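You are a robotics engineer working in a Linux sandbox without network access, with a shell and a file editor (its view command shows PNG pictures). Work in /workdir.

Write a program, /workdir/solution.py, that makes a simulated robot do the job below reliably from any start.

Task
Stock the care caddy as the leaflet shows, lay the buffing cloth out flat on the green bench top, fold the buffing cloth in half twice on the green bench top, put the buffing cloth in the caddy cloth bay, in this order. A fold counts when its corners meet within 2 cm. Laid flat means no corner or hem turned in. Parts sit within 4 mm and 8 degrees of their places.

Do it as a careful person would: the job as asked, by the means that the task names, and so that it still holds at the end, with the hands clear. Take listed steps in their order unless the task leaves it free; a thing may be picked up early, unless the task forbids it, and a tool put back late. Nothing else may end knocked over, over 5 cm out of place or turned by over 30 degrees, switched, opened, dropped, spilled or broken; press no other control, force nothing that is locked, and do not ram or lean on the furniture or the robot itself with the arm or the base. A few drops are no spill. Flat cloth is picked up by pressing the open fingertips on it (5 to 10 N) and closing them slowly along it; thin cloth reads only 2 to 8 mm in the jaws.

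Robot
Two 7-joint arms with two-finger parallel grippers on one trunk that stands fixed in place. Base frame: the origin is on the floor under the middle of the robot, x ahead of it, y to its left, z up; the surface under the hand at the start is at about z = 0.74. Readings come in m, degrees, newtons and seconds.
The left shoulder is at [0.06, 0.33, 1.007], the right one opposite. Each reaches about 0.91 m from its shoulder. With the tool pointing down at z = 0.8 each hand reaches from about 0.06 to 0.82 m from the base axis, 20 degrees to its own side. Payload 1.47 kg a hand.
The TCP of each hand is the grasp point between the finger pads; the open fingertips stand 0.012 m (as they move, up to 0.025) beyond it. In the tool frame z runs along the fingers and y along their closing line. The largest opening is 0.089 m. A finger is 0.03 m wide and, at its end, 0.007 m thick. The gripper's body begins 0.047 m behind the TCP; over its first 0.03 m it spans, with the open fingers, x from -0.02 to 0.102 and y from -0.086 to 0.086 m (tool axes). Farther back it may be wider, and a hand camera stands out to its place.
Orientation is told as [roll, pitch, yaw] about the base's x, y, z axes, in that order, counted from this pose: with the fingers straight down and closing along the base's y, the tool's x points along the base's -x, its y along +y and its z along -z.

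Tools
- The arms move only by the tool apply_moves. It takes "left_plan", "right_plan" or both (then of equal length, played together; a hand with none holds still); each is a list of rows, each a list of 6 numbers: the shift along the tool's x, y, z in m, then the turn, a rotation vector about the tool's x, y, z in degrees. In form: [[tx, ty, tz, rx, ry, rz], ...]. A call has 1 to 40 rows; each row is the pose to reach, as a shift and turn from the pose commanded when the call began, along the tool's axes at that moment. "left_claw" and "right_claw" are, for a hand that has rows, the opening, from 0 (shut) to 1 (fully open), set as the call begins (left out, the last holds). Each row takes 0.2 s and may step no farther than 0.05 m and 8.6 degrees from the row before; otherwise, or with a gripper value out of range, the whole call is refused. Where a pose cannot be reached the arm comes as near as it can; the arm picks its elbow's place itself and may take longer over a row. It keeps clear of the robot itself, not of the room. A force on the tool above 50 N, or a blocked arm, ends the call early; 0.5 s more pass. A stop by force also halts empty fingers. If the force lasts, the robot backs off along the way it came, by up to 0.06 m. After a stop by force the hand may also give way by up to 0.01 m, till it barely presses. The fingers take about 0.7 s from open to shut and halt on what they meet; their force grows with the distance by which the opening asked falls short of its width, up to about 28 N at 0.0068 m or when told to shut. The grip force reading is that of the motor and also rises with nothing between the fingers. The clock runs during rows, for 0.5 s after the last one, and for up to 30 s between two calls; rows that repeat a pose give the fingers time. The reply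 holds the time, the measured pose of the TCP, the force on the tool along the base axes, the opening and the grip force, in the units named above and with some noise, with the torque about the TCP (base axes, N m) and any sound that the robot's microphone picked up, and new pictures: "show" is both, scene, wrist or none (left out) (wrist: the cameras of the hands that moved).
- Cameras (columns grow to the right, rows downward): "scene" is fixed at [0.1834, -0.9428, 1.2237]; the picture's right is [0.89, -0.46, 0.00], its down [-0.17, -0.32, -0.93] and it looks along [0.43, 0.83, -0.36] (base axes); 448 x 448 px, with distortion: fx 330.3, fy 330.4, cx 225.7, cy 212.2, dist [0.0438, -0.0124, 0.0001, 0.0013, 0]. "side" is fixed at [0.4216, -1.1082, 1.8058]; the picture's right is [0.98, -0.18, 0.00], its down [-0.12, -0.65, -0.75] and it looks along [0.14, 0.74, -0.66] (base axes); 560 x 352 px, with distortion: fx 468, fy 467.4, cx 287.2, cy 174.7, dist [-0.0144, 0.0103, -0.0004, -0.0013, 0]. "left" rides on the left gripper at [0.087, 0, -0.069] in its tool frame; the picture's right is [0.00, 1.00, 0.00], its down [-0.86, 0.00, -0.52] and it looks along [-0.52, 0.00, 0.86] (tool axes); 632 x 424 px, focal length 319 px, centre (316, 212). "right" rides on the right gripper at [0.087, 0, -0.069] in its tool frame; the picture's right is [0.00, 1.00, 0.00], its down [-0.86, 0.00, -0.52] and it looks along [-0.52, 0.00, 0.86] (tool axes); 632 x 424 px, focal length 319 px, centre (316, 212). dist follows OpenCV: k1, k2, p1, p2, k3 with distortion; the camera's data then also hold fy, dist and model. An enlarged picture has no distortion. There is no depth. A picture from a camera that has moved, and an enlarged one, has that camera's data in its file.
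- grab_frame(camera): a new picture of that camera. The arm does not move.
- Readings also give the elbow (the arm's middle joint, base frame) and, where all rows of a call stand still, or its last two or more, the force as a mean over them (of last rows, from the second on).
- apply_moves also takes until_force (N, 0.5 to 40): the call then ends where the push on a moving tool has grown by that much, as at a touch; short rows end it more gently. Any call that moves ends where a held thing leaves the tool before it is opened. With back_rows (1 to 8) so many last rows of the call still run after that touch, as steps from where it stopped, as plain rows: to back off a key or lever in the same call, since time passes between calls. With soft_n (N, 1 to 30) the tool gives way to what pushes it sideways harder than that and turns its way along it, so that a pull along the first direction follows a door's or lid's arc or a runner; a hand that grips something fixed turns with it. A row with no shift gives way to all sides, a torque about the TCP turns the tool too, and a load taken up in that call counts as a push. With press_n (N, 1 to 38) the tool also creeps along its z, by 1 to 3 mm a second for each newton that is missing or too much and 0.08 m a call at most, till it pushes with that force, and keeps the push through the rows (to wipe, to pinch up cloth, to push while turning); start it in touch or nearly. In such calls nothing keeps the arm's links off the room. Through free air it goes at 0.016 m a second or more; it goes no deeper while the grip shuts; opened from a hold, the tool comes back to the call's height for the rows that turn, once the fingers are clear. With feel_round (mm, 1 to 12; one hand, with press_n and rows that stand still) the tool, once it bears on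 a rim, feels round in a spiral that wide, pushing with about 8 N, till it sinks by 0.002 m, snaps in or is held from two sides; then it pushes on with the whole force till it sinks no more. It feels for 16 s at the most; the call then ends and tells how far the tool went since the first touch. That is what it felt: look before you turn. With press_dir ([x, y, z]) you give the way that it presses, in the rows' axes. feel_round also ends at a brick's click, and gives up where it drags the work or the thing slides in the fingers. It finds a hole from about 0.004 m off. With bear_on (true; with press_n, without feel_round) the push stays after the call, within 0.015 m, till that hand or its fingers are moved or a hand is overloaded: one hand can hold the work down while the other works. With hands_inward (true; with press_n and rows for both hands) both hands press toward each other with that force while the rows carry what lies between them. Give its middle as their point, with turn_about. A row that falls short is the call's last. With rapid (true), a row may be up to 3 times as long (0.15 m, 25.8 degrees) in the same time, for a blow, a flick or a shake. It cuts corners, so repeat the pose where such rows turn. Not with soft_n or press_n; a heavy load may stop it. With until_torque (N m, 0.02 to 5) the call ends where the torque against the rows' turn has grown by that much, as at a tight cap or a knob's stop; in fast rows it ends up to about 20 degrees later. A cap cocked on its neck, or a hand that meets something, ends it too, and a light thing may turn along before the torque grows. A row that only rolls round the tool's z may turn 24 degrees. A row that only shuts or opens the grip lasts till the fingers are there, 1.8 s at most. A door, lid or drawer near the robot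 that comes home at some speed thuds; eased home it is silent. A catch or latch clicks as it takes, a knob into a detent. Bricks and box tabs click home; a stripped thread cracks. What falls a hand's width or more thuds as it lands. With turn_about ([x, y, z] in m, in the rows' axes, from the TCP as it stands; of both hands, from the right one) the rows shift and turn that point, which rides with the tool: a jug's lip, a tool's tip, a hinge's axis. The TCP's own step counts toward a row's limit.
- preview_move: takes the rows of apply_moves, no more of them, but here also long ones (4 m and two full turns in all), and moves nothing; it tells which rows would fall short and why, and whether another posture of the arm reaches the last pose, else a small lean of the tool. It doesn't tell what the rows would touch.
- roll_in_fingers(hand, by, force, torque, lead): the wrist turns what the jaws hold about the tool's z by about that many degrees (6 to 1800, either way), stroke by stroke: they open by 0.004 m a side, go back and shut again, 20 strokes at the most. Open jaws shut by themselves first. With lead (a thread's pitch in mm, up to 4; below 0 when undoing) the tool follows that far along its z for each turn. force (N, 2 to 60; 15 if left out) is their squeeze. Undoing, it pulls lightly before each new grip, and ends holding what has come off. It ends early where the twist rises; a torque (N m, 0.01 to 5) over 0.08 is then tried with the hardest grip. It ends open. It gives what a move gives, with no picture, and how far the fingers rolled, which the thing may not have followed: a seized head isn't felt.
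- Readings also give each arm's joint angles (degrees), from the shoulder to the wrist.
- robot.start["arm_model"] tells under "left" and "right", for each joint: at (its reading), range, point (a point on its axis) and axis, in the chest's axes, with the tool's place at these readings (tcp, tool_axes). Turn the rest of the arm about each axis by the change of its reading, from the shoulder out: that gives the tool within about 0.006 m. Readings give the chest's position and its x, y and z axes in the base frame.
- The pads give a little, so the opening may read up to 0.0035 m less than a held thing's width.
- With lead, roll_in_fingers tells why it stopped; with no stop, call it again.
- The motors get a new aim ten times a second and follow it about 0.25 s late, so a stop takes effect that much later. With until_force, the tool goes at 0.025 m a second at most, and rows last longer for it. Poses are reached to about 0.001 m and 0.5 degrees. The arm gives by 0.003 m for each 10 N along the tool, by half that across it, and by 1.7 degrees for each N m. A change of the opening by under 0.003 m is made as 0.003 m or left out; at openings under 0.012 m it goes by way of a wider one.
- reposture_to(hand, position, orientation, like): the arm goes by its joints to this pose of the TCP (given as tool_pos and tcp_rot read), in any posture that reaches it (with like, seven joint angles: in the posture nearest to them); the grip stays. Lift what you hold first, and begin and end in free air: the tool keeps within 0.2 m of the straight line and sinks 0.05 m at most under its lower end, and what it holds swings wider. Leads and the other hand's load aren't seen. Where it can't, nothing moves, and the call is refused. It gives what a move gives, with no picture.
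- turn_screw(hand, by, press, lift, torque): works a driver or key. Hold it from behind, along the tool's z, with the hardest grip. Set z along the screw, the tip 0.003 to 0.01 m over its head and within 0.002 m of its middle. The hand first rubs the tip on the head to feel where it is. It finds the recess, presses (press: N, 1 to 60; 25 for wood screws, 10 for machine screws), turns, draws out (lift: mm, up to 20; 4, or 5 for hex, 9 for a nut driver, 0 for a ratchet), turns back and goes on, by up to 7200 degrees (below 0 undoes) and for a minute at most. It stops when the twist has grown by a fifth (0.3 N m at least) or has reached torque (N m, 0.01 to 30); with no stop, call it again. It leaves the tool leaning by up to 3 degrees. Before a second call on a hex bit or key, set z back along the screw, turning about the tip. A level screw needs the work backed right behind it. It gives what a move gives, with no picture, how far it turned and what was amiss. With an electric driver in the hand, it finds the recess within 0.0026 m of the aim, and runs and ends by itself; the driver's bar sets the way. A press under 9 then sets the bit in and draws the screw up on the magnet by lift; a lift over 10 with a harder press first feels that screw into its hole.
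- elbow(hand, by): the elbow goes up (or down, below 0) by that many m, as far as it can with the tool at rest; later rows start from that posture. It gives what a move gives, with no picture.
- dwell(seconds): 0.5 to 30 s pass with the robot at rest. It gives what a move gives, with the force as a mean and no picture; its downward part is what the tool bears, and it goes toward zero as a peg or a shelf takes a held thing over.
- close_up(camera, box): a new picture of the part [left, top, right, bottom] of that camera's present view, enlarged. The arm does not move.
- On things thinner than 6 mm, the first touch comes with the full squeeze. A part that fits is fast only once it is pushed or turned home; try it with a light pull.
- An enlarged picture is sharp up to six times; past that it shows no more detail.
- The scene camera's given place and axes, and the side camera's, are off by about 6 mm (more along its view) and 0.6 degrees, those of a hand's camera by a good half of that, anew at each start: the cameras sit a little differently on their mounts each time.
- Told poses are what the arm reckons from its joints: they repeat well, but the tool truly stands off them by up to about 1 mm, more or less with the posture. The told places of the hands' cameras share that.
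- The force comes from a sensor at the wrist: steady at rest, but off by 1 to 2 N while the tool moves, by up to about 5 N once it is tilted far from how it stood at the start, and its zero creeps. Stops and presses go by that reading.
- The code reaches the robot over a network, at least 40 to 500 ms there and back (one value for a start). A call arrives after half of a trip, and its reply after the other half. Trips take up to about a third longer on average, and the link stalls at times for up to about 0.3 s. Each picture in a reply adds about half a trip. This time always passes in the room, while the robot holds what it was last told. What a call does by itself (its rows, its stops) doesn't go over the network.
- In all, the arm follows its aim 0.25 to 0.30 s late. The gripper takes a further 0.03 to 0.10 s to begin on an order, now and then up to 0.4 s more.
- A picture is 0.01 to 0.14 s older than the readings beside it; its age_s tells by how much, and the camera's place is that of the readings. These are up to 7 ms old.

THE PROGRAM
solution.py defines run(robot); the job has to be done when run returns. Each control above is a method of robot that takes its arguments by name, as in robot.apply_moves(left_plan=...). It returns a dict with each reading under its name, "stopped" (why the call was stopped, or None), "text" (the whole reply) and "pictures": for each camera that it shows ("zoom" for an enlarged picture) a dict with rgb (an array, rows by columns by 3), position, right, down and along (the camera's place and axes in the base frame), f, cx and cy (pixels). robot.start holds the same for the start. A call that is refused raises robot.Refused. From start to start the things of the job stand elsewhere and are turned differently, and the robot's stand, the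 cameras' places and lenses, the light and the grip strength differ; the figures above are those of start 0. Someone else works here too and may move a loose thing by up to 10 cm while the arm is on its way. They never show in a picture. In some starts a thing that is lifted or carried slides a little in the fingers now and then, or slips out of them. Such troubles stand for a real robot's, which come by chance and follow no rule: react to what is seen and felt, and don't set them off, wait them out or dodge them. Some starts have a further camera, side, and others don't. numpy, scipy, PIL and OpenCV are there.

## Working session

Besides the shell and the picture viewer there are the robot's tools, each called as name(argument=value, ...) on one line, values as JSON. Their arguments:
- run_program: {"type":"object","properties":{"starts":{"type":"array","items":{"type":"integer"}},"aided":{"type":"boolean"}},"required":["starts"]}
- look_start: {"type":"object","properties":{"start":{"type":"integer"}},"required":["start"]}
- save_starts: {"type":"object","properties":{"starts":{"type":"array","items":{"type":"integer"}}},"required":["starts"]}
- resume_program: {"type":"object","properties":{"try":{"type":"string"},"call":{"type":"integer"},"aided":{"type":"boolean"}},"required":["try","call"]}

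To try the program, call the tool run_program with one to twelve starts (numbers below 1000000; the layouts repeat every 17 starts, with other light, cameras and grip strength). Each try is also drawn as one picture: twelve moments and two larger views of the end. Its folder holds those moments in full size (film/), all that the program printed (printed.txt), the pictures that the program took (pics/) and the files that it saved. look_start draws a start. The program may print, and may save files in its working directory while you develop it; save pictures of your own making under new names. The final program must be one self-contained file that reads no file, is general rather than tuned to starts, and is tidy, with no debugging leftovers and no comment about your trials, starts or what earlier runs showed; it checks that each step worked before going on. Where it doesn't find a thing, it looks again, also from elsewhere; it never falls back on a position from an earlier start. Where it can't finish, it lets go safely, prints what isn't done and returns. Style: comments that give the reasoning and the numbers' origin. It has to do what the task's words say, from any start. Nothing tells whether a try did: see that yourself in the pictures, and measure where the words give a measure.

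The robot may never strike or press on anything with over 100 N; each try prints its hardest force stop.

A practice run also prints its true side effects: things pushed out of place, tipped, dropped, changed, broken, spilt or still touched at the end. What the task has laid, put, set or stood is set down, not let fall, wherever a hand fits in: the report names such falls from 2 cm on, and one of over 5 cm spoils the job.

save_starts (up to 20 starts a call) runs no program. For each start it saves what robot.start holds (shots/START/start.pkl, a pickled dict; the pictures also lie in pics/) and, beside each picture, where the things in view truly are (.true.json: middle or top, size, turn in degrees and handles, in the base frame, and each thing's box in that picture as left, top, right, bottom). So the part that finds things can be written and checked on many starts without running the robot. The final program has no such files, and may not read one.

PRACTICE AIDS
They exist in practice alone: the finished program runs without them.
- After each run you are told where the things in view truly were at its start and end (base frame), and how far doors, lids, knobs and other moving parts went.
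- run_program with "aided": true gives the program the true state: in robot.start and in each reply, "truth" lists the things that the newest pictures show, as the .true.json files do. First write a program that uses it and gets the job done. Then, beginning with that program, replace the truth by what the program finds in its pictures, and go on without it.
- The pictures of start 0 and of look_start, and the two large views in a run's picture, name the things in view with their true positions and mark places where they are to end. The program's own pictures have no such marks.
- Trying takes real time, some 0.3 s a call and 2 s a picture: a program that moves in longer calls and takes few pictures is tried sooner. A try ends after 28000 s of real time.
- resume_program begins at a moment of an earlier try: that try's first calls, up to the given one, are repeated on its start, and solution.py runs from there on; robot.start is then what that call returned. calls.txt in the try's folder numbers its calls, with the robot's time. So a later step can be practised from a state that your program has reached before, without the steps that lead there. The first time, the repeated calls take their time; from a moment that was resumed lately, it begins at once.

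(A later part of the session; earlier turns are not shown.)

```bash
cd /workdir && S=390x260 python3 dev/rows.py 085
```

```text
085 #4 t=352 LOOK folds=1 open=0.51 whole=True sides [149, 293, 149, 297] stray 8 mid [593, 165] truth [[665, 19, 745], [664, 15, 742], [660, 310, 742], [662, 310, 749]] 0.51 0.752 apart 7
{'comb': 0}
0 [[671, 114, 742], [669, 108, 741], [638, 207, 741], [637, 217, 741]] [590.0, 163.0, 833.0] 0.0048
1 [[673, 48, 766], [663, 58, 753], [643, 88, 765], [634, 103, 772]] [596.0, 61.0, 874.0] 0.0048
2 [[677, 56, 742], [664, 52, 741], [649, 104, 741], [630, 129, 741]] [593.0, 156.0, 772.0] 0.0048
3 [[677, 86, 742], [667, 82, 741], [651, 97, 741], [627, 143, 741]] [592.0, 195.0, 755.0] 0.0048
#30 t=385 laid l[592, 195, 755] yaw182 ln0 sw-30 F[-0.5, -0.1, 0.7] w4.8
#40 t=400 LOOK folds=2 open=0.28 whole=True sides [153, 161, 168, 155] stray 25 mid [595, 181] truth [[677, 120, 741], [664, 102, 742], [649, 118, 741], [627, 164, 741]] 0.28 0.775 apart 72
```

View /workdir/v/a.png

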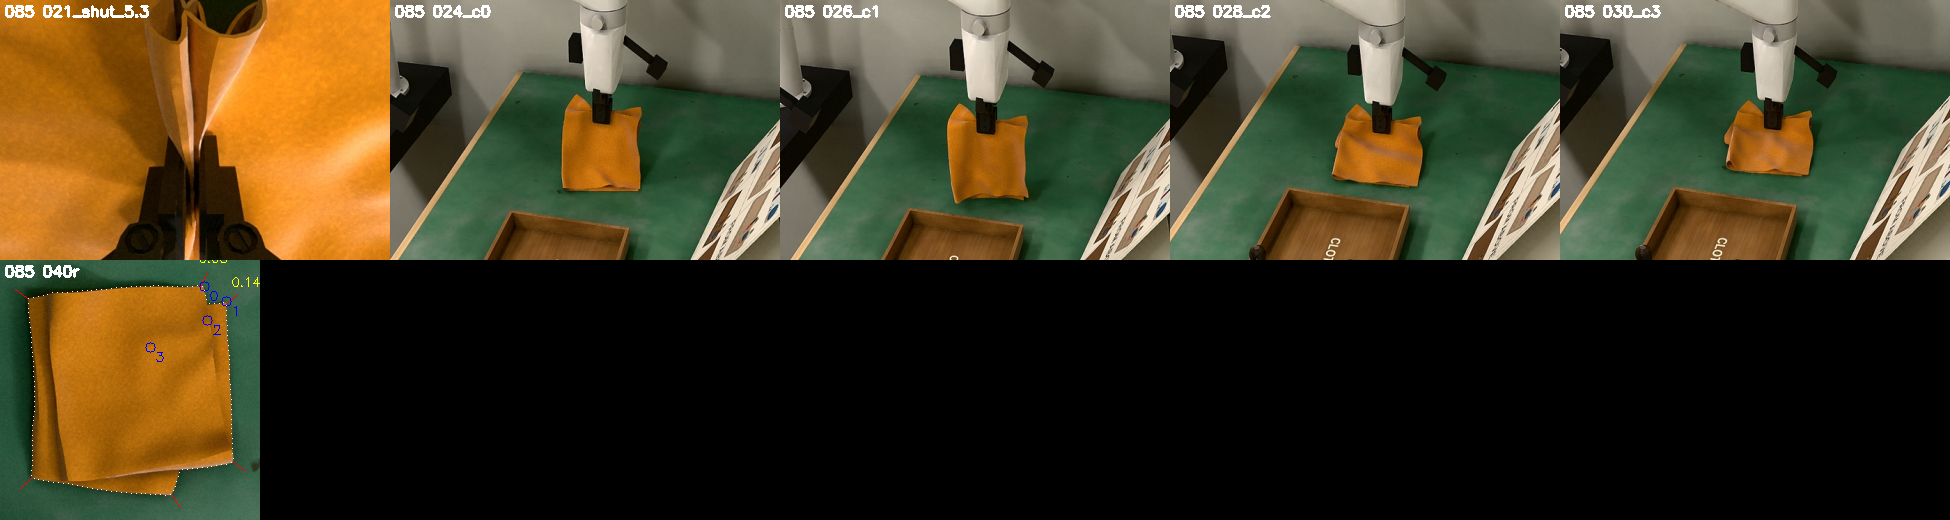

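```bash
cd /workdir; ls; ls dev; wc -l dev/*.py; cat mk.sh vv.sh
```

```text
__pycache__
dev
dev_bak1
dev_bak2
dev_bak3
dev_bak4
dev_bak5
dev_bak6
dev_bak7
dev_bak8
dev_bak9
mk.sh
pics
runs
shots
solution.py
start0
summ.py
v
vv.sh
a_motion.py
b_view.py
both.sh
c1.py
c_find.py
d_bench.py
dbg.py
e1.py
e2.py
e3.py
e3h.py
e4.py
e5.py
e_stock.py
ed.py
f_cloth.py
fake.py
fitik.py
g_cloth.py
h_run.py
kin0.py
ld.py
lib0.py
mkres.py
near.pkl
quiet.py
r1.py
r2.py
res.py
rows.py
show.py
story.py
sum.py
t_br.py
t_cad.py
t_cal.py
t_cm.py
t_col.py
t_col2.py
t_edge.py
t_er.py
t_f1.py
t_f2.py
t_f3.py
t_find.py
t_h2.py
t_heap.py
t_ih.py
t_item.py
t_item2.py
t_kin.py
t_l.py
t_l2.py
t_l3.py
t_lay.py
t_m.py
t_near.py
t_o.py
t_plan.py
t_prof.py
t_prof2.py
t_reach.py
t_rect.py
t_s.py
t_tab.py
t_v.py
t_who.py
t_why.py
t_why2.py
t_wood.py
t_ws.py
v.py
wr.py
x0.py
x1.py
x10.py
x11.py
x12.py
x13.py
x14.py
x15.py
x16.py
x17.py
x18.py
x19.py
x2.py
x20.py
x21.py
x22.py
x23.py
x24.py
x25.py
x26.py
x27.py
x3.py
x4.py
x5.py
x6.py
x7.py
x8.py
x9.py
xs.py
   427 dev/a_motion.py
   208 dev/b_view.py
    40 dev/c1.py
   465 dev/c_find.py
   258 dev/d_bench.py
    43 dev/dbg.py
    27 dev/e1.py
    34 dev/e2.py
    10 dev/e3.py
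    10 dev/e3h.py
    21 dev/e4.py
    16 dev/e5.py
   319 dev/e_stock.py
     2 dev/ed.py
   172 dev/f_cloth.py
    34 dev/fake.py
    13 dev/fitik.py
   548 dev/g_cloth.py
    15 dev/h_run.py
    33 dev/kin0.py
    38 dev/ld.py
    61 dev/lib0.py
    26 dev/mkres.py
     4 dev/quiet.py
    18 dev/r1.py
    10 dev/r2.py
    13 dev/res.py
    18 dev/rows.py
    15 dev/show.py
    21 dev/story.py
    19 dev/sum.py
     8 dev/t_br.py
    39 dev/t_cad.py
     6 dev/t_cal.py
     9 dev/t_cm.py
    25 dev/t_col.py
    26 dev/t_col2.py
    12 dev/t_edge.py
     8 dev/t_er.py
    19 dev/t_f1.py
    24 dev/t_f2.py
    22 dev/t_f3.py
     7 dev/t_find.py
    12 dev/t_h2.py
    19 dev/t_heap.py
     7 dev/t_ih.py
    19 dev/t_item.py
    16 dev/t_item2.py
    10 dev/t_kin.py
    13 dev/t_l.py
     5 dev/t_l2.py
    18 dev/t_l3.py
    15 dev/t_lay.py
    18 dev/t_m.py
     9 dev/t_near.py
     8 dev/t_o.py
    52 dev/t_plan.py
    11 dev/t_prof.py
    12 dev/t_prof2.py
    14 dev/t_reach.py
    11 dev/t_rect.py
     6 dev/t_s.py
    21 dev/t_tab.py
    21 dev/t_v.py
     4 dev/t_who.py
    31 dev/t_why.py
    19 dev/t_why2.py
    12 dev/t_wood.py
     6 dev/t_ws.py
     1 dev/v.py
    21 dev/wr.py
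    25 dev/x0.py
    14 dev/x1.py
    10 dev/x10.py
    32 dev/x11.py
    14 dev/x12.py
    11 dev/x13.py
    14 dev/x14.py
    14 dev/x15.py
    10 dev/x16.py
    18 dev/x17.py
    22 dev/x18.py
    32 dev/x19.py
    21 dev/x2.py
    22 dev/x20.py
    25 dev/x21.py
    10 dev/x22.py
    55 dev/x23.py
    36 dev/x24.py
    68 dev/x25.py
    16 dev/x26.py
    37 dev/x27.py
    28 dev/x3.py
    27 dev/x4.py
    36 dev/x5.py
    32 dev/x6.py
     9 dev/x7.py
    23 dev/x8.py
    18 dev/x9.py
    10 dev/xs.py
  4243 total
#!/bin/sh
cd /workdir/dev && cat [a-h]_*.py dbg.py "$@" > ../solution.py && python3 -m py_compile ../solution.py && wc -l ../solution.py
#!/bin/sh
echo "V=dict($2)" > /workdir/dev/v.py; cd /workdir; ./mk.sh quiet.py r1.py c1.py res.py v.py $1 >/dev/null
```

```bash
cd /workdir; cat dev/g_cloth.py
```

```text
# ---------------------------------------------------------------------------
# Handling the cloth
# ---------------------------------------------------------------------------
def fingertips(point, rot):
    """The hand's pose with its nearly shut fingertips at that point. When it leans,
    the tips (0.03 by 0.024 m) come lowest with one corner, so that goes there."""
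    low = -np.sign(rot[2, 0]) * rot[:, 0]
    corner = at(min(0.011, 0.065 * abs(low[2])) * low, 0.014 * low[2] - 0.012 * abs(rot[2, 1]))
    return point - tip_length(0.01) * rot[:, 2] - corner, rot


class Cloth:
    """Lays the cloth flat, folds it and puts it away, with a look at it between any two moves.

    A pinch leaves a pleat in the jaws. So a hem is always carried over the rest of the cloth, which then trails
    behind the hands, and they go on when they have opened: the pleat unrolls forward, and no hem stays turned in."""

    BITE = 0.045        # the fingers are set down this far apart: a much shorter span will not buckle
    PRESS = 7.0         # N, of the 5 to 10 that the task gives
    LIGHT = 2.5         # N: too little to drag the lower of two layers along
    PLEAT = 0.0018      # the jaws read more than this on a pleat,
    PROPPED = 0.0075    # and no more than this, unless a hem stands across between them
    BESIDE = 0.008      # a finger that is to miss the cloth is set down this far from its edge

    def __init__(self, bench):
        self.bench, self.rig = bench, bench.rig
        self.choose_place()
        self.spot = self.middle + (0.06, 0.03, 0)      # where to look for it first
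        self.holding = []       # the hands that have it
        self.spent = []         # pairs of points by which it could not be taken
        self.wiped = []         # since it was last laid: where it was wiped, and its area before that
        self.folds = None       # how often it has been folded since it lay flat; None if it is in disorder
        self.spines = []        # the ways that its folds face

    def choose_place(self):
        """The cloth's place is on the green top between the caddy and the wall, with room for a
        finger all round. `near` is the x of its near hem and `right` the y of its right one."""
        caddy, front = self.bench.caddy, self.bench.front
        self.front = caddy.pose[0] - 0.25 if front is None else front
        self.near = max(self.front + 0.04, self.variant("near", 0.29))
        self.right = 0.05 + max(caddy.point((s * Caddy.HALF[0], Caddy.HALF[1]), 0)[1] for s in (1, -1))
        self.middle = np.array([self.near + SIDE / 2, self.right + SIDE / 2, BENCH])

    # -- seeing -------------------------------------------------------------------
    def viewpoint(self, spot):
        """A pose of the right hand whose camera has the spot half a metre below it and
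        4 degrees above its axis, which is the middle of what the fingers leave free."""
        options = itertools.product((0, 0.08, 0.16, 0.24), (20, 30, 40, 10), (0.52, 0.45), (180, 205))
        for aside, lean, height, yaw in sorted(options, key=lambda o: np.hypot(o[0], 0.008 * (o[1] - 24)) - o[2]):
            rot = attitude(yaw, lean, yaw + 180)
            eye = at(spot, BENCH + height) + height * np.tan(np.radians(lean - 27)) * heading(yaw) - (0, aside, 0)
            pose = eye - rot @ CAMERA_AT, rot
            if self.rig.fits("right", [pose]):
                return pose
        raise Failed("the right hand cannot get its camera over the cloth")

    def outline(self, view, z):
        pos, rot = self.rig.pose("left")
        hand = [pos + box_points(box, 0.05) @ rot.T for box in hand_boxes(self.rig.opening("left"))]
        mask = view.without(hand, base=self.bench.mask(view))
        pixels = Outline.paint(view, mask, view.without([self.bench.caddy.corners()], base=np.ones_like(mask)) == 0)
        return None if pixels is None else Outline(view, pixels, mask, z)

    def look(self):
        """The cloth's outline, from above and enlarged."""
        bench, rig = self.bench, self.rig
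        bench.park("left")
        for spot in (self.spot, self.middle, self.middle + (0.1, 0.15, 0), self.middle + (0, -0.25, 0)):
            for last in (False, False, True):
                z = bench.caddy.height(spot) + (0.002, 0.004, 0.008)[self.folds or 0]      # the height of its edges
                bench.travel("right", self.viewpoint(spot), grip=FULL_OPENING, hold=1)
                view = hand_view(rig, "right")
                outline = self.outline(view, z)
                if outline is None:
                    break
                if outline.whole or last or np.linalg.norm((outline.middle - spot)[:2]) < 0.02:
                    self.spot = outline.middle
                    rows, columns = np.nonzero(outline.pixels)
                    box = np.clip([columns.min() - 14, rows.min() - 14, columns.max() + 14, rows.max() + 14],
                                  0, view.rgb.shape[1::-1] * 2)
                    view = hand_view(rig, "right", rig.call("close_up", camera="right", box=box.tolist()))
                    return self.outline(view, z) or outline
                spot = outline.middle
        raise Failed("the cloth is not to be seen")

    @staticmethod
    def neat(outline, folds):
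        """Whether this is the outline of the cloth lying flat (0), or in half once or twice. A hem
        turned in makes a side short. Corners 0.02 m apart make a side of the fold 0.01 m long."""
        corners, stray = outline.quadrangle()
        sides = np.linalg.norm(corners - np.roll(corners, 1, 0), axis=1)
        sizes = SIDE * np.array([(1, 1, 1, 1), (1, 0.5, 1, 0.5), (0.5, 0.5, 0.5, 0.5)][folds])
        off = min(np.abs(sides - np.roll(sizes, shift)).max() for shift in (0, 1))
        skew = abs(np.linalg.norm(corners[0] - corners[2]) - np.linalg.norm(corners[1] - corners[3]))
        return outline.whole and stray < (0.011, 0.016, 0.016)[folds] and off < (0.01, 0.014, 0.014)[folds] and skew < 0.02

    # -- planning the hands' moves ----------------------------------------------------
    def reach(self, hand, point, yaw, opening, partner, least):
        """The pose with the fingertips at the point, leant as little as its reach and the room allow; or None. To press
        on the cloth both fingertips have to be level, so there it leans only about the closing line. With the
        other hand close by at the heading `partner`, the wrist leans away from it, by `least` degrees at least."""
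        rig, outward = self.rig, at(point - self.rig.chain[hand].shoulder, 0)
        toward = bearing(outward) + 180 * (np.linalg.norm(outward) < 0.45) if partner is None else partner
        if point[2] < self.bench.caddy.height(point) + 0.003:
            toward = yaw + 180 * (abs(wrap(toward - yaw)) > 90)
        for lean in range(least, 41, 10):
            pose = fingertips(point, attitude(yaw, lean, toward))
            q = rig.chain[hand].posture(*pose, rig.SWIVELS[hand][0])
            if q is not None and rig.slack({hand: q}, [hand]) > 0.04 and q[3] > np.radians(36) and self.clear(pose, opening):
                return pose
        return None

    def routes(self, hand, points, closing, turned=0.0, openings=(BITE, 0.02), partner=None, least=0, turning=(1, 3)):
        """Paths on which a hand comes down on the first point, to pinch along the heading `closing`, and then goes
        through the other points, turned by so many degrees between the two that `turning` numbers. The openings
        are those at the first point and at the last. Its camera may face either way."""
        routes = []
        for yaw in sorted((closing + 90, closing - 90), key=lambda y: abs(wrap(y - 205))):
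            poses = []
            for i, point in enumerate([at(points[0], HOVER - 0.04)] + points):
                if not poses or poses[-1] is not None:
                    by = np.interp(i, turning, (0, turned))
                    opening = openings[0] if i < 2 else openings[1] if i == len(points) else 0.01
                    poses.append(self.reach(hand, point, yaw + by, opening, None if partner is None else partner + by, least))
            if poses[-1] is not None and points[0][0] > self.front + 0.005:
                routes.append(poses)
        return sorted(routes, key=lambda poses: round(poses[1][1][2, 2], 1))       # the more upright first

    def clear(self, pose, opening):
        hand, (pos, rot) = hand_points(opening, 0.02), pose
        # `fingertips` has reckoned with the length of the shut fingers.
        pos = pos + (tip_length(0.01) - tip_length(opening)) * rot[:, 2]
        return (self.bench.clearance(hand, [(pos + 0.004 * UP, rot)]) > 0.002
                and all(block.distance(pos + hand @ rot.T).min() > 0.012 for block in self.rig.obstacles))

    def plan(self, routes):
        """Of each hand's routes, the first that go together, and the joint angles to begin them with."""
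        for order in sorted(itertools.product(*(range(len(r)) for r in routes.values())), key=sum):
            paths = {hand: routes[hand][i] for hand, i in zip(routes, order)}
            joints = self.rig.rehearse(paths)
            if joints is not None:
                return paths, joints
        return None

    # -- making them ------------------------------------------------------------------
    def press_on(self, paths, joints, bite=BITE, press=PRESS):
        """Set the open fingertips on the cloth, at the paths' second poses."""
        bench, rig = self.bench, self.rig
        hands = [hand for hand in HANDS[::-1] if hand in paths]

        def bring(order):
            for hand in order:
                for raised in (0, 0.15, 0):
                    bench.travel(hand, (paths[hand][0][0] + raised * UP, paths[hand][0][1]), grip=bite)
                    if rig.swing_elbow(hand, joints[hand]) and not raised:
                        break

        try:
            bring(hands)
        except Failed:      # the hand that came first is in the other's way
            bench.park("right")
            bring(hands[::-1])
        short = tip_length(0.01) - tip_length(bite)
        for height, options in ((0.02, {"step": 0.03}), (0.003, {"step": 0.005, "until_force": 4})):
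            rig.play({hand: [(paths[hand][1][0] + (height - short) * UP, paths[hand][1][1])] for hand in hands}, **options)
        self.holding = hands
        rig.grip(hands, bite, rows=4, press_n=press)

    def slide(self, ways, openings, press):
        """Go from the first of these openings through the others, pressing on the cloth. Each hand moves along
        its way by half of each change, so that one finger stays where it is and drags nothing along."""
        rig = self.rig
        for before, opening in zip(openings, openings[1:]):
            sink = (tip_length(before) - tip_length(opening)) * UP
            rig.play({hand: [(rig.pose(hand)[0] + abs(opening - before) / 2 * way - sink, rig.pose(hand)[1])]
                      for hand, way in ways.items()}, step=0.01, grip=opening, hold=1, anyway=True, press_n=press)

    def shut(self, press=PRESS):
        """Pinch up the cloth. False, with the cloth smoothed down again, if a hand
        has nothing, or only the bare hem, which would slip out."""
        self.rig.grip(self.holding, 0.0, rows=5, press_n=press)
        self.debug("shut", self.holding)
        empty = [hand for hand in self.holding if not self.held([hand])]
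        if empty and press == self.LIGHT:
            for opening in (self.BITE, 0.0):
                self.rig.grip(empty, opening, rows=5, press_n=self.PRESS)
            self.debug("shut", self.holding)
        if self.held():
            return True
        self.rig.grip(self.holding, self.BITE, rows=4, press_n=3)
        self.lift_off()
        return False

    def held(self, hands=None):
        return all(self.rig.opening(hand) > self.PLEAT for hand in hands or self.holding)

    def carry(self, paths, step=0.02):
        """Move the hands that hold the cloth. Where it slips from one, they go on all the same:
        every path ends with the cloth on the bench, well back from the edge."""
        for _ in range(3):
            if not self.rig.prepare(paths):
                raise Failed("the arms have no clear way with the cloth")
            stopped = self.rig.play(paths, step=step)["stopped"]
            self.debug("carried", list(paths))
            if not stopped:
                return
            if self.held():
                break
            paths = {hand: path[-2:] for hand, path in paths.items()}
        raise Failed("an arm was stopped with the cloth")

    def unroll(self, paths):
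        """Open a little, and go on to the paths' last poses: the finger that trails pushes the pleat over."""
        self.debug("laid", self.holding)
        self.rig.grip(self.holding, 0.02, rows=2)
        self.rig.play({hand: path[-1:] for hand, path in paths.items()}, step=0.01, anyway=True)
        self.lift_off()

    def lift_off(self):
        rig, hands, self.holding = self.rig, self.holding, []
        self.debug("open", hands)
        paths = {}
        for hand in hands:
            # A wrist at full stretch cannot rise; leaning the fingers outward brings it nearer.
            pos, rot = rig.pose(hand)
            lean = np.clip(np.radians(55) - rig.joints()[hand][3], 0, 0.2)
            paths[hand] = [(pos + 0.05 * UP, turn(unit(np.cross(pos - rig.chain[hand].shoulder, UP)), lean) @ rot)]
        rig.play(paths, step=0.02, anyway=True)
        self.debug("up", hands)

    def set_down(self):
        """After a move that broke off: lower what the hands still hold, and let it go."""
        rig = self.rig
        for hand in self.holding:
            pos, rot = rig.pose(hand)
            path = {hand: [fingertips(at((max(pos[0], self.near + 0.03), pos[1]), self.bench.caddy.height(pos) + 0.02), rot)]}
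            if path[hand][0][0][2] < pos[2] and rig.prepare(path):
                rig.play(path, step=0.02, until_force=8)
        if self.holding:
            rig.grip(self.holding, self.BITE, rows=2)
            self.lift_off()

    def fingertip(self, hand):
        pos, rot = self.rig.pose(hand)
        return pos + tip_length(0.01) * rot[:, 2]

    # -- laying it out flat -----------------------------------------------------------
    def pairs(self, outline):
        """Pairs of tips, one for the left hand and one for the right, the most promising first, each with how like a
        whole hem it looks. Else two far apart do: hung between them, the cloth opens and shows more corners."""
        rated, openness = [], min(outline.area / SIDE ** 2, 0.95)
        for a, b in itertools.permutations(outline.tips(), 2):
            way, length = unit(b.point - a.point), np.linalg.norm(b.point - a.point)
            if way[1] > 0.15 or length < 0.16:
                continue
            angles = np.degrees(np.arccos(np.clip([a.inward @ way, -b.inward @ way], -1, 1)))
            angles *= np.sign(cross2(way, np.array([a.inward, b.inward]))) * np.sign(cross2(way, outline.centre - a.point))
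< truncated lines 260-323 >
...taut, as far as the wall lets it; then both lay it down."""
        rig, (pos, rot) = self.rig, paths["left"][3]
        self.spot, self.spent, self.wiped = self.middle, [], []

        def widened(by):
            return {"left": [(p + (0, by, 0), r) for p, r in paths["left"][3:]], "right": paths["right"][3:]}

        def possible(paths):
            return all(self.clear(pose, 0.02) for pose in paths["left"][-3:]) and rig.rehearse(paths, choices=3)

        self.carry({hand: path[2:4] for hand, path in paths.items()}, step=0.03)
        most = min(1.3 * SIDE - (pos[1] - paths["right"][3][0][1]), 0.2)
        most = next((by for by in np.arange(most, 0, -0.02) if possible(widened(by))), 0.0)
        if most and self.held() and rig.prepare({"left": widened(most)["left"][:1]}):
            rig.go("left", pos + (0, most, 0), rot, step=0.005, until_force=2.0)
        self.debug("stretched", HANDS)
        # Eased by 4 mm, the hem lands straight but not under strain.
        paths = widened(max(rig.pose("left")[0][1] - pos[1] - 0.004, 0))
        self.carry({hand: path[:-2] for hand, path in paths.items()}, step=0.03)
        self.carry({hand: path[-2:-1] for hand, path in paths.items()})
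        self.unroll(paths)

    def wipe(self, outline):
        """Wipe out what hems show turned in, two at once if both hands get there. One finger holds the cloth
        down; the other goes outward as the hand opens, meets the hem and pushes it over. That draws ridges
        out too. False if nothing shows but where it was wiped in vain, or if it was twice in a row."""
        vain = [places for places, area in self.wiped if outline.area < area + 0.015 * SIDE ** 2]
        flaps = [(point, way) for point, way in outline.flaps()
                 if len(vain) < 2 and all(np.linalg.norm(point - place) > 0.05 for place in sum(vain, []))]
        options = [dict(zip(HANDS, pair)) for pair in itertools.permutations(flaps[:4], 2) if pair[0][0][1] > pair[1][0][1] + 0.17]
        options += [{hand: flap} for flap in flaps for hand in HANDS[::-1]]
        openings = (0.013, 0.033, 0.052, 0.068, 0.08, FULL_OPENING)
        for aside, strokes in itertools.product((0, 35, -35), options):
            routes = {hand: self.routes(hand, [at(point + by * heading(way + aside), BENCH) for by in (0, 0.038)], way + aside,
                                        openings=(openings[0], openings[-1])) for hand, (point, way) in strokes.items()}
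            if "right" not in strokes and routes["left"]:
                self.bench.park("right")
            plan = self.plan(routes)
            if plan is not None:
                self.debug("wipe", [], *[(*point[:2], (way + aside) / 1e3) for point, way in strokes.values()])
                self.wiped.append(([point for point, _ in strokes.values()], outline.area))
                ways = {hand: heading(way + aside) for hand, (_, way) in strokes.items()}
                # Tipped a little, the finger that holds bears more than the one that wipes.
                paths = {hand: [(pos, turn(np.cross(ways[hand], UP), np.radians(0.7)) @ rot) for pos, rot in path]
                         for hand, path in plan[0].items()}
                self.press_on(paths, plan[1], bite=openings[0], press=5)
                self.slide(ways, openings, press=5)
                self.lift_off()
                return True
        return False

    def trail(self, outline):
        """With one hand, lift the cloth by a corner and trail it across its place. Once it
        lies drawn out between two corners, the other two are somewhere at its widest."""
        self.bench.park("right")
        tips = sorted(outline.tips(), key=lambda t: -np.linalg.norm(t.point - outline.centre) - 0.05 * t.merit)
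        places = [tip.point for tip in tips] + [outline.centre]
        along, across = np.linalg.svd(outline.points - outline.centre[:2], full_matrices=False)[2] @ (outline.points - outline.centre[:2]).T
        if np.ptp(along) > 1.05 * SIDE:
            places.insert(0, at(outline.points[np.argmax(np.abs(across) - 0.3 * np.abs(along))], outline.z))
        ends = [self.middle + (0, side * 0.13, 0) for side in (-1, 1)]
        for place, closing in itertools.product(places, (90, 0, 45, 135)):
            point = outline.bite(place, closing, self.BITE)
            for hand, (start, end) in zip(HANDS, (ends, ends[::-1])) if point is not None else ():
                point[2] = self.bench.caddy.height(point)
                stages = [point, at(point, BENCH + 0.2), at(start, BENCH + 0.33), at(end, BENCH + 0.016),
                          at(end + 0.04 * unit(end - start), BENCH + 0.012)]
                plan = self.plan({hand: self.routes(hand, stages, closing, wrap(90 - closing, 180))})
                if plan is not None:
                    self.debug("trail", [], point)
                    self.press_on(*plan, press=self.LIGHT)
                    if self.shut(press=self.LIGHT):
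                        self.spot, self.spent, self.wiped = self.middle, [], []
                        self.carry({hand: plan[0][hand][2:-1]}, step=0.03)
                        self.unroll(plan[0])
                    return
        raise Failed("no hand can get at the cloth")

    # -- folding and putting away -------------------------------------------------------
    def fold_first(self, outline):
        """Both hands pinch up a middle line at its ends. The halves fall together, and are trailed
        onto the bench to make a strip that lies across in front of the robot."""
        middles = outline.middles()
        # The arms only go together with the left hand 15 to 135 degrees from straight ahead of the right.
        lines = sorted((sorted(middles[i::2], key=lambda p: -p @ heading(75)) for i in (0, 1)), key=lambda e: e[1][1] - e[0][1])
        for way, farther, (left, right) in itertools.product((heading(180), heading(0)), (0.02, -0.02, 0.06), lines):
            line, half = bearing(left - right), np.linalg.norm(left - right) / 2 - 0.016
            target = self.middle + (farther, 0, 0)
            routes = {}
            for hand, side in zip(HANDS, (1, -1)):
                point = at((left + right) / 2 + side * half * heading(line), BENCH)
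                end = target + (0, side * (half - 0.002), 0) + (SIDE / 4 - self.BITE / 2) * way
                points = [point, point + 0.12 * UP, end + (SIDE / 2 + 0.01) * (UP - way),
                          end - 0.04 * way + 0.028 * UP, end + 0.01 * UP, end + 0.012 * way + 0.01 * UP]
                routes[hand] = self.routes(hand, points, line + 90, 90 - line)
            plan = self.plan(routes)
            if plan is not None:
                self.debug("fold", [], np.array([line, bearing(way), farther * 1e3]) / 1e3)
                self.press_on(*plan)
                if self.shut():
                    self.folds, self.spines, self.spot, self.wiped = 1, [way], target, []
                    self.carry({hand: path[2:-1] for hand, path in plan[0].items()})
                    self.unroll(plan[0])
                return
        raise Failed("the hands cannot get at the cloth's middle line")

    def fold_again(self, outline):
        """One hand takes an end of the strip, and lays it on the other end: the right on the left, so that the fold faces the caddy."""
        middles, taken = outline.middles(), self.variant("taken2", 0.028)
        ends = sorted(max(middles[0::2], middles[1::2], key=lambda e: np.linalg.norm(e[0] - e[1])), key=lambda p: p[1])
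        for hem, target in (ends, ends[::-1]):
            way = unit(target - hem)
            start, end = at(hem + taken * way, BENCH), at(target - taken * way, BENCH)
            # An arc of this height keeps the half that is turned over just slack, so that the other half lies still.
            arc = [start + share * (end - start) + 0.357 * np.linalg.norm(end - start) * UP for share in (0.35, 0.65)]
            points = arc + [end + 0.012 * UP, end + (taken + 0.02) * way + 0.008 * UP]
            plan = self.edge_plan(hem, way, taken, points, 0, 0.02)
            if plan is not None:
                self.debug("again", [], hem, (len(plan[0].get("left", ())) / 1e3,))
                if self.scoop(plan, way, taken, self.PROPPED):
                    self.folds, self.spot, self.wiped = 2, (hem + 3 * target) / 4, []
                    self.spines.append(-way)
                    self.carry({hand: path[2:-1] for hand, path in plan[0].items()})
                    self.unroll(plan[0])
                return
        raise Failed("neither hand can get at an end of the folded cloth")

    def put_away(self, outline):
        """Lift the folded cloth by a deep bite at a fold, the last one if it can be, which wraps all the layers. Hanging,
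        they fan out. So their hems are drawn over the caddy's rim, which combs them together, and trailed into the bay.
        It comes in from the front, where the opening hand stays clear of the bottles."""
        self.bench.check_caddy()
        caddy, corners, middles = self.bench.caddy, outline.quadrangle()[0], outline.middles()
        bay, way = caddy.point(Caddy.BAY, Caddy.BAY_FLOOR), heading(np.degrees(caddy.pose[2]))
        taken = self.variant("taken3", 0.055)
        rim, end, hanging = at(bay - Caddy.BAY_HALF * way, Caddy.TOP), bay + (SIDE / 4 - taken) * way, SIDE / 2 - taken
        comb = rim + (hanging - self.variant("lap", 0.015)) * UP
        for spine in self.spines[::-1]:
            i = np.argmax(middles @ spine)
            edge, out = at(middles[i], BENCH), unit(np.cross(corners[i] - corners[i - 1], UP))
            points = [edge - (taken + 0.02) * out + 0.06 * UP, edge - (taken + 0.06) * out + (hanging + 0.045) * UP,
                      comb - 0.05 * way, comb + 0.04 * way, rim + (hanging + 0.003) * (0.8 * way + 0.6 * UP),
                      end - 0.015 * way + 0.045 * UP, end + taken / 2 * way]
            plan = self.edge_plan(edge, -out, taken, points, wrap(bearing(way) - bearing(out)), taken)
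            if plan is not None:
                (hand, path), = plan[0].items()
                self.debug("away", [], edge, (len(plan[0].get("left", ())) / 1e3, bearing(out) / 1e3))
                if self.scoop(plan, -out, taken, thickest=0.02):
                    self.spot, self.wiped = bay, []
                    self.carry({hand: path[2:-1] + [(path[-1][0] - taken / 2 * way + 0.012 * UP, path[-1][1])]})
                    self.debug("laid", self.holding)
                    # The bite is undone as it was made, which spreads the pleat out again.
                    self.rig.grip(hand, 0, rows=4, press_n=3)
                    self.slide({hand: way}, np.linspace(0.005, taken, 4), 3)
                    self.lift_off()
                return
        raise Failed("neither hand has a clear way to the bay")

    def edge_plan(self, edge, inward, taken, points, turned, last_opening):
        """A plan for one hand to take so much of an edge and to go on through the points; or None. It
        turns when the cloth hangs free. The hand is chosen that stays more upright."""
        points, openings = [at(edge + (taken - self.BESIDE) / 2 * inward, BENCH)] + points, (taken + self.BESIDE, last_opening)
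        options = [(round(path[1][1][2, 2] + path[-1][1][2, 2], 2), hand, path) for hand in HANDS[::-1]
                   for path in self.routes(hand, points, bearing(inward), turned, openings, turning=(3, 4))]
        for _, hand, path in sorted(options, key=lambda o: o[0]):
            self.bench.park(OTHER[hand])
            plan = self.plan({hand: [path]})
            if plan is not None:
                return plan
        return None

    def scoop(self, plan, inward, taken, thickest):
        """Pinch up all the layers at an edge; from above, a pinch gets the top one alone. One finger holds them down, and
        the other, set on the bench beside the edge, pushes them up into a pleat. False, with the hand clear, if that fails."""
        rig, bite, ((hand, path),) = self.rig, taken + self.BESIDE, plan[0].items()
        # Tipped by 2 degrees, the outer finger is lower by the layers' thickness under the inner one.
        path[1] = path[1][0], turn(np.cross(inward, UP), np.radians(2)) @ path[1][1]
        self.press_on(*plan, bite=bite, press=5)
        self.slide({hand: inward}, np.linspace(bite, 0, 5), 5)
        rig.grip(hand, 0, rows=4, press_n=5)
        self.debug("scoop", [hand])
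        # The hem may butt on the outer finger and prop the jaws open. Met aslant, it folds.
        for twist in (20, -20, 35):
            if rig.opening(hand) > thickest:
                rig.grip(hand, 0.018, rows=3, press_n=2)
                rot = turn(UP, np.radians(twist)) @ path[1][1]
                rig.go(hand, self.fingertip(hand) - tip_length(0.01) * rot[:, 2], rot, anyway=True)
                rig.grip(hand, 0, rows=5, press_n=5)
                self.debug("scoop", [hand])
        if self.variant("least", 0.0025) < rig.opening(hand) <= thickest:
            return True
        self.slide({hand: -inward}, np.linspace(0.012, bite + 0.01, 4), 3)
        self.lift_off()
        return False

    def in_bay(self, outline):
        caddy = self.bench.caddy
        local = (np.c_[outline.points, np.zeros(len(outline.points))] - caddy.point(Caddy.BAY, 0)) @ turn(UP, caddy.pose[2])
        return np.abs(local).max() < Caddy.BAY_HALF + 0.002

    # -- the whole of it ----------------------------------------------------------------
    def stow(self):
        """Each look decides the next move. A fold that came out untidy is opened and laid flat again."""
        areas = []      # since one hand last stirred it up
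        for _ in range(self.variant("rounds", 60)):
            try:
                outline = self.look()
                folds = self.folds or 0
                self.debug("sides", [], outline)
                if folds == 2 and self.in_bay(outline) and outline.area > 0.2 * SIDE ** 2:
                    return
                if self.neat(outline, folds):
                    self.folds, areas = folds, []
                    (self.fold_first, self.fold_again, self.put_away)[folds](outline)
                elif not (outline.area > 0.72 * SIDE ** 2 / 2 ** folds and self.wipe(outline)):
                    self.folds = None
                    areas.append(outline.area / SIDE ** 2)
                    # Where two hands get nowhere, one hand stirs it up for them.
                    stuck = len(areas) > 2 and max(areas[-2:]) < min(max(areas[:-2]) + 0.05, 0.6)
                    if stuck or not self.lay_out(outline):
                        areas = []
                        self.trail(outline)
            except (Failed, self.rig.robot.Refused) as trouble:
                print(f"With the cloth: {trouble}.")
                self.set_down()
        raise Failed("the cloth is not folded and in its bay")
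```

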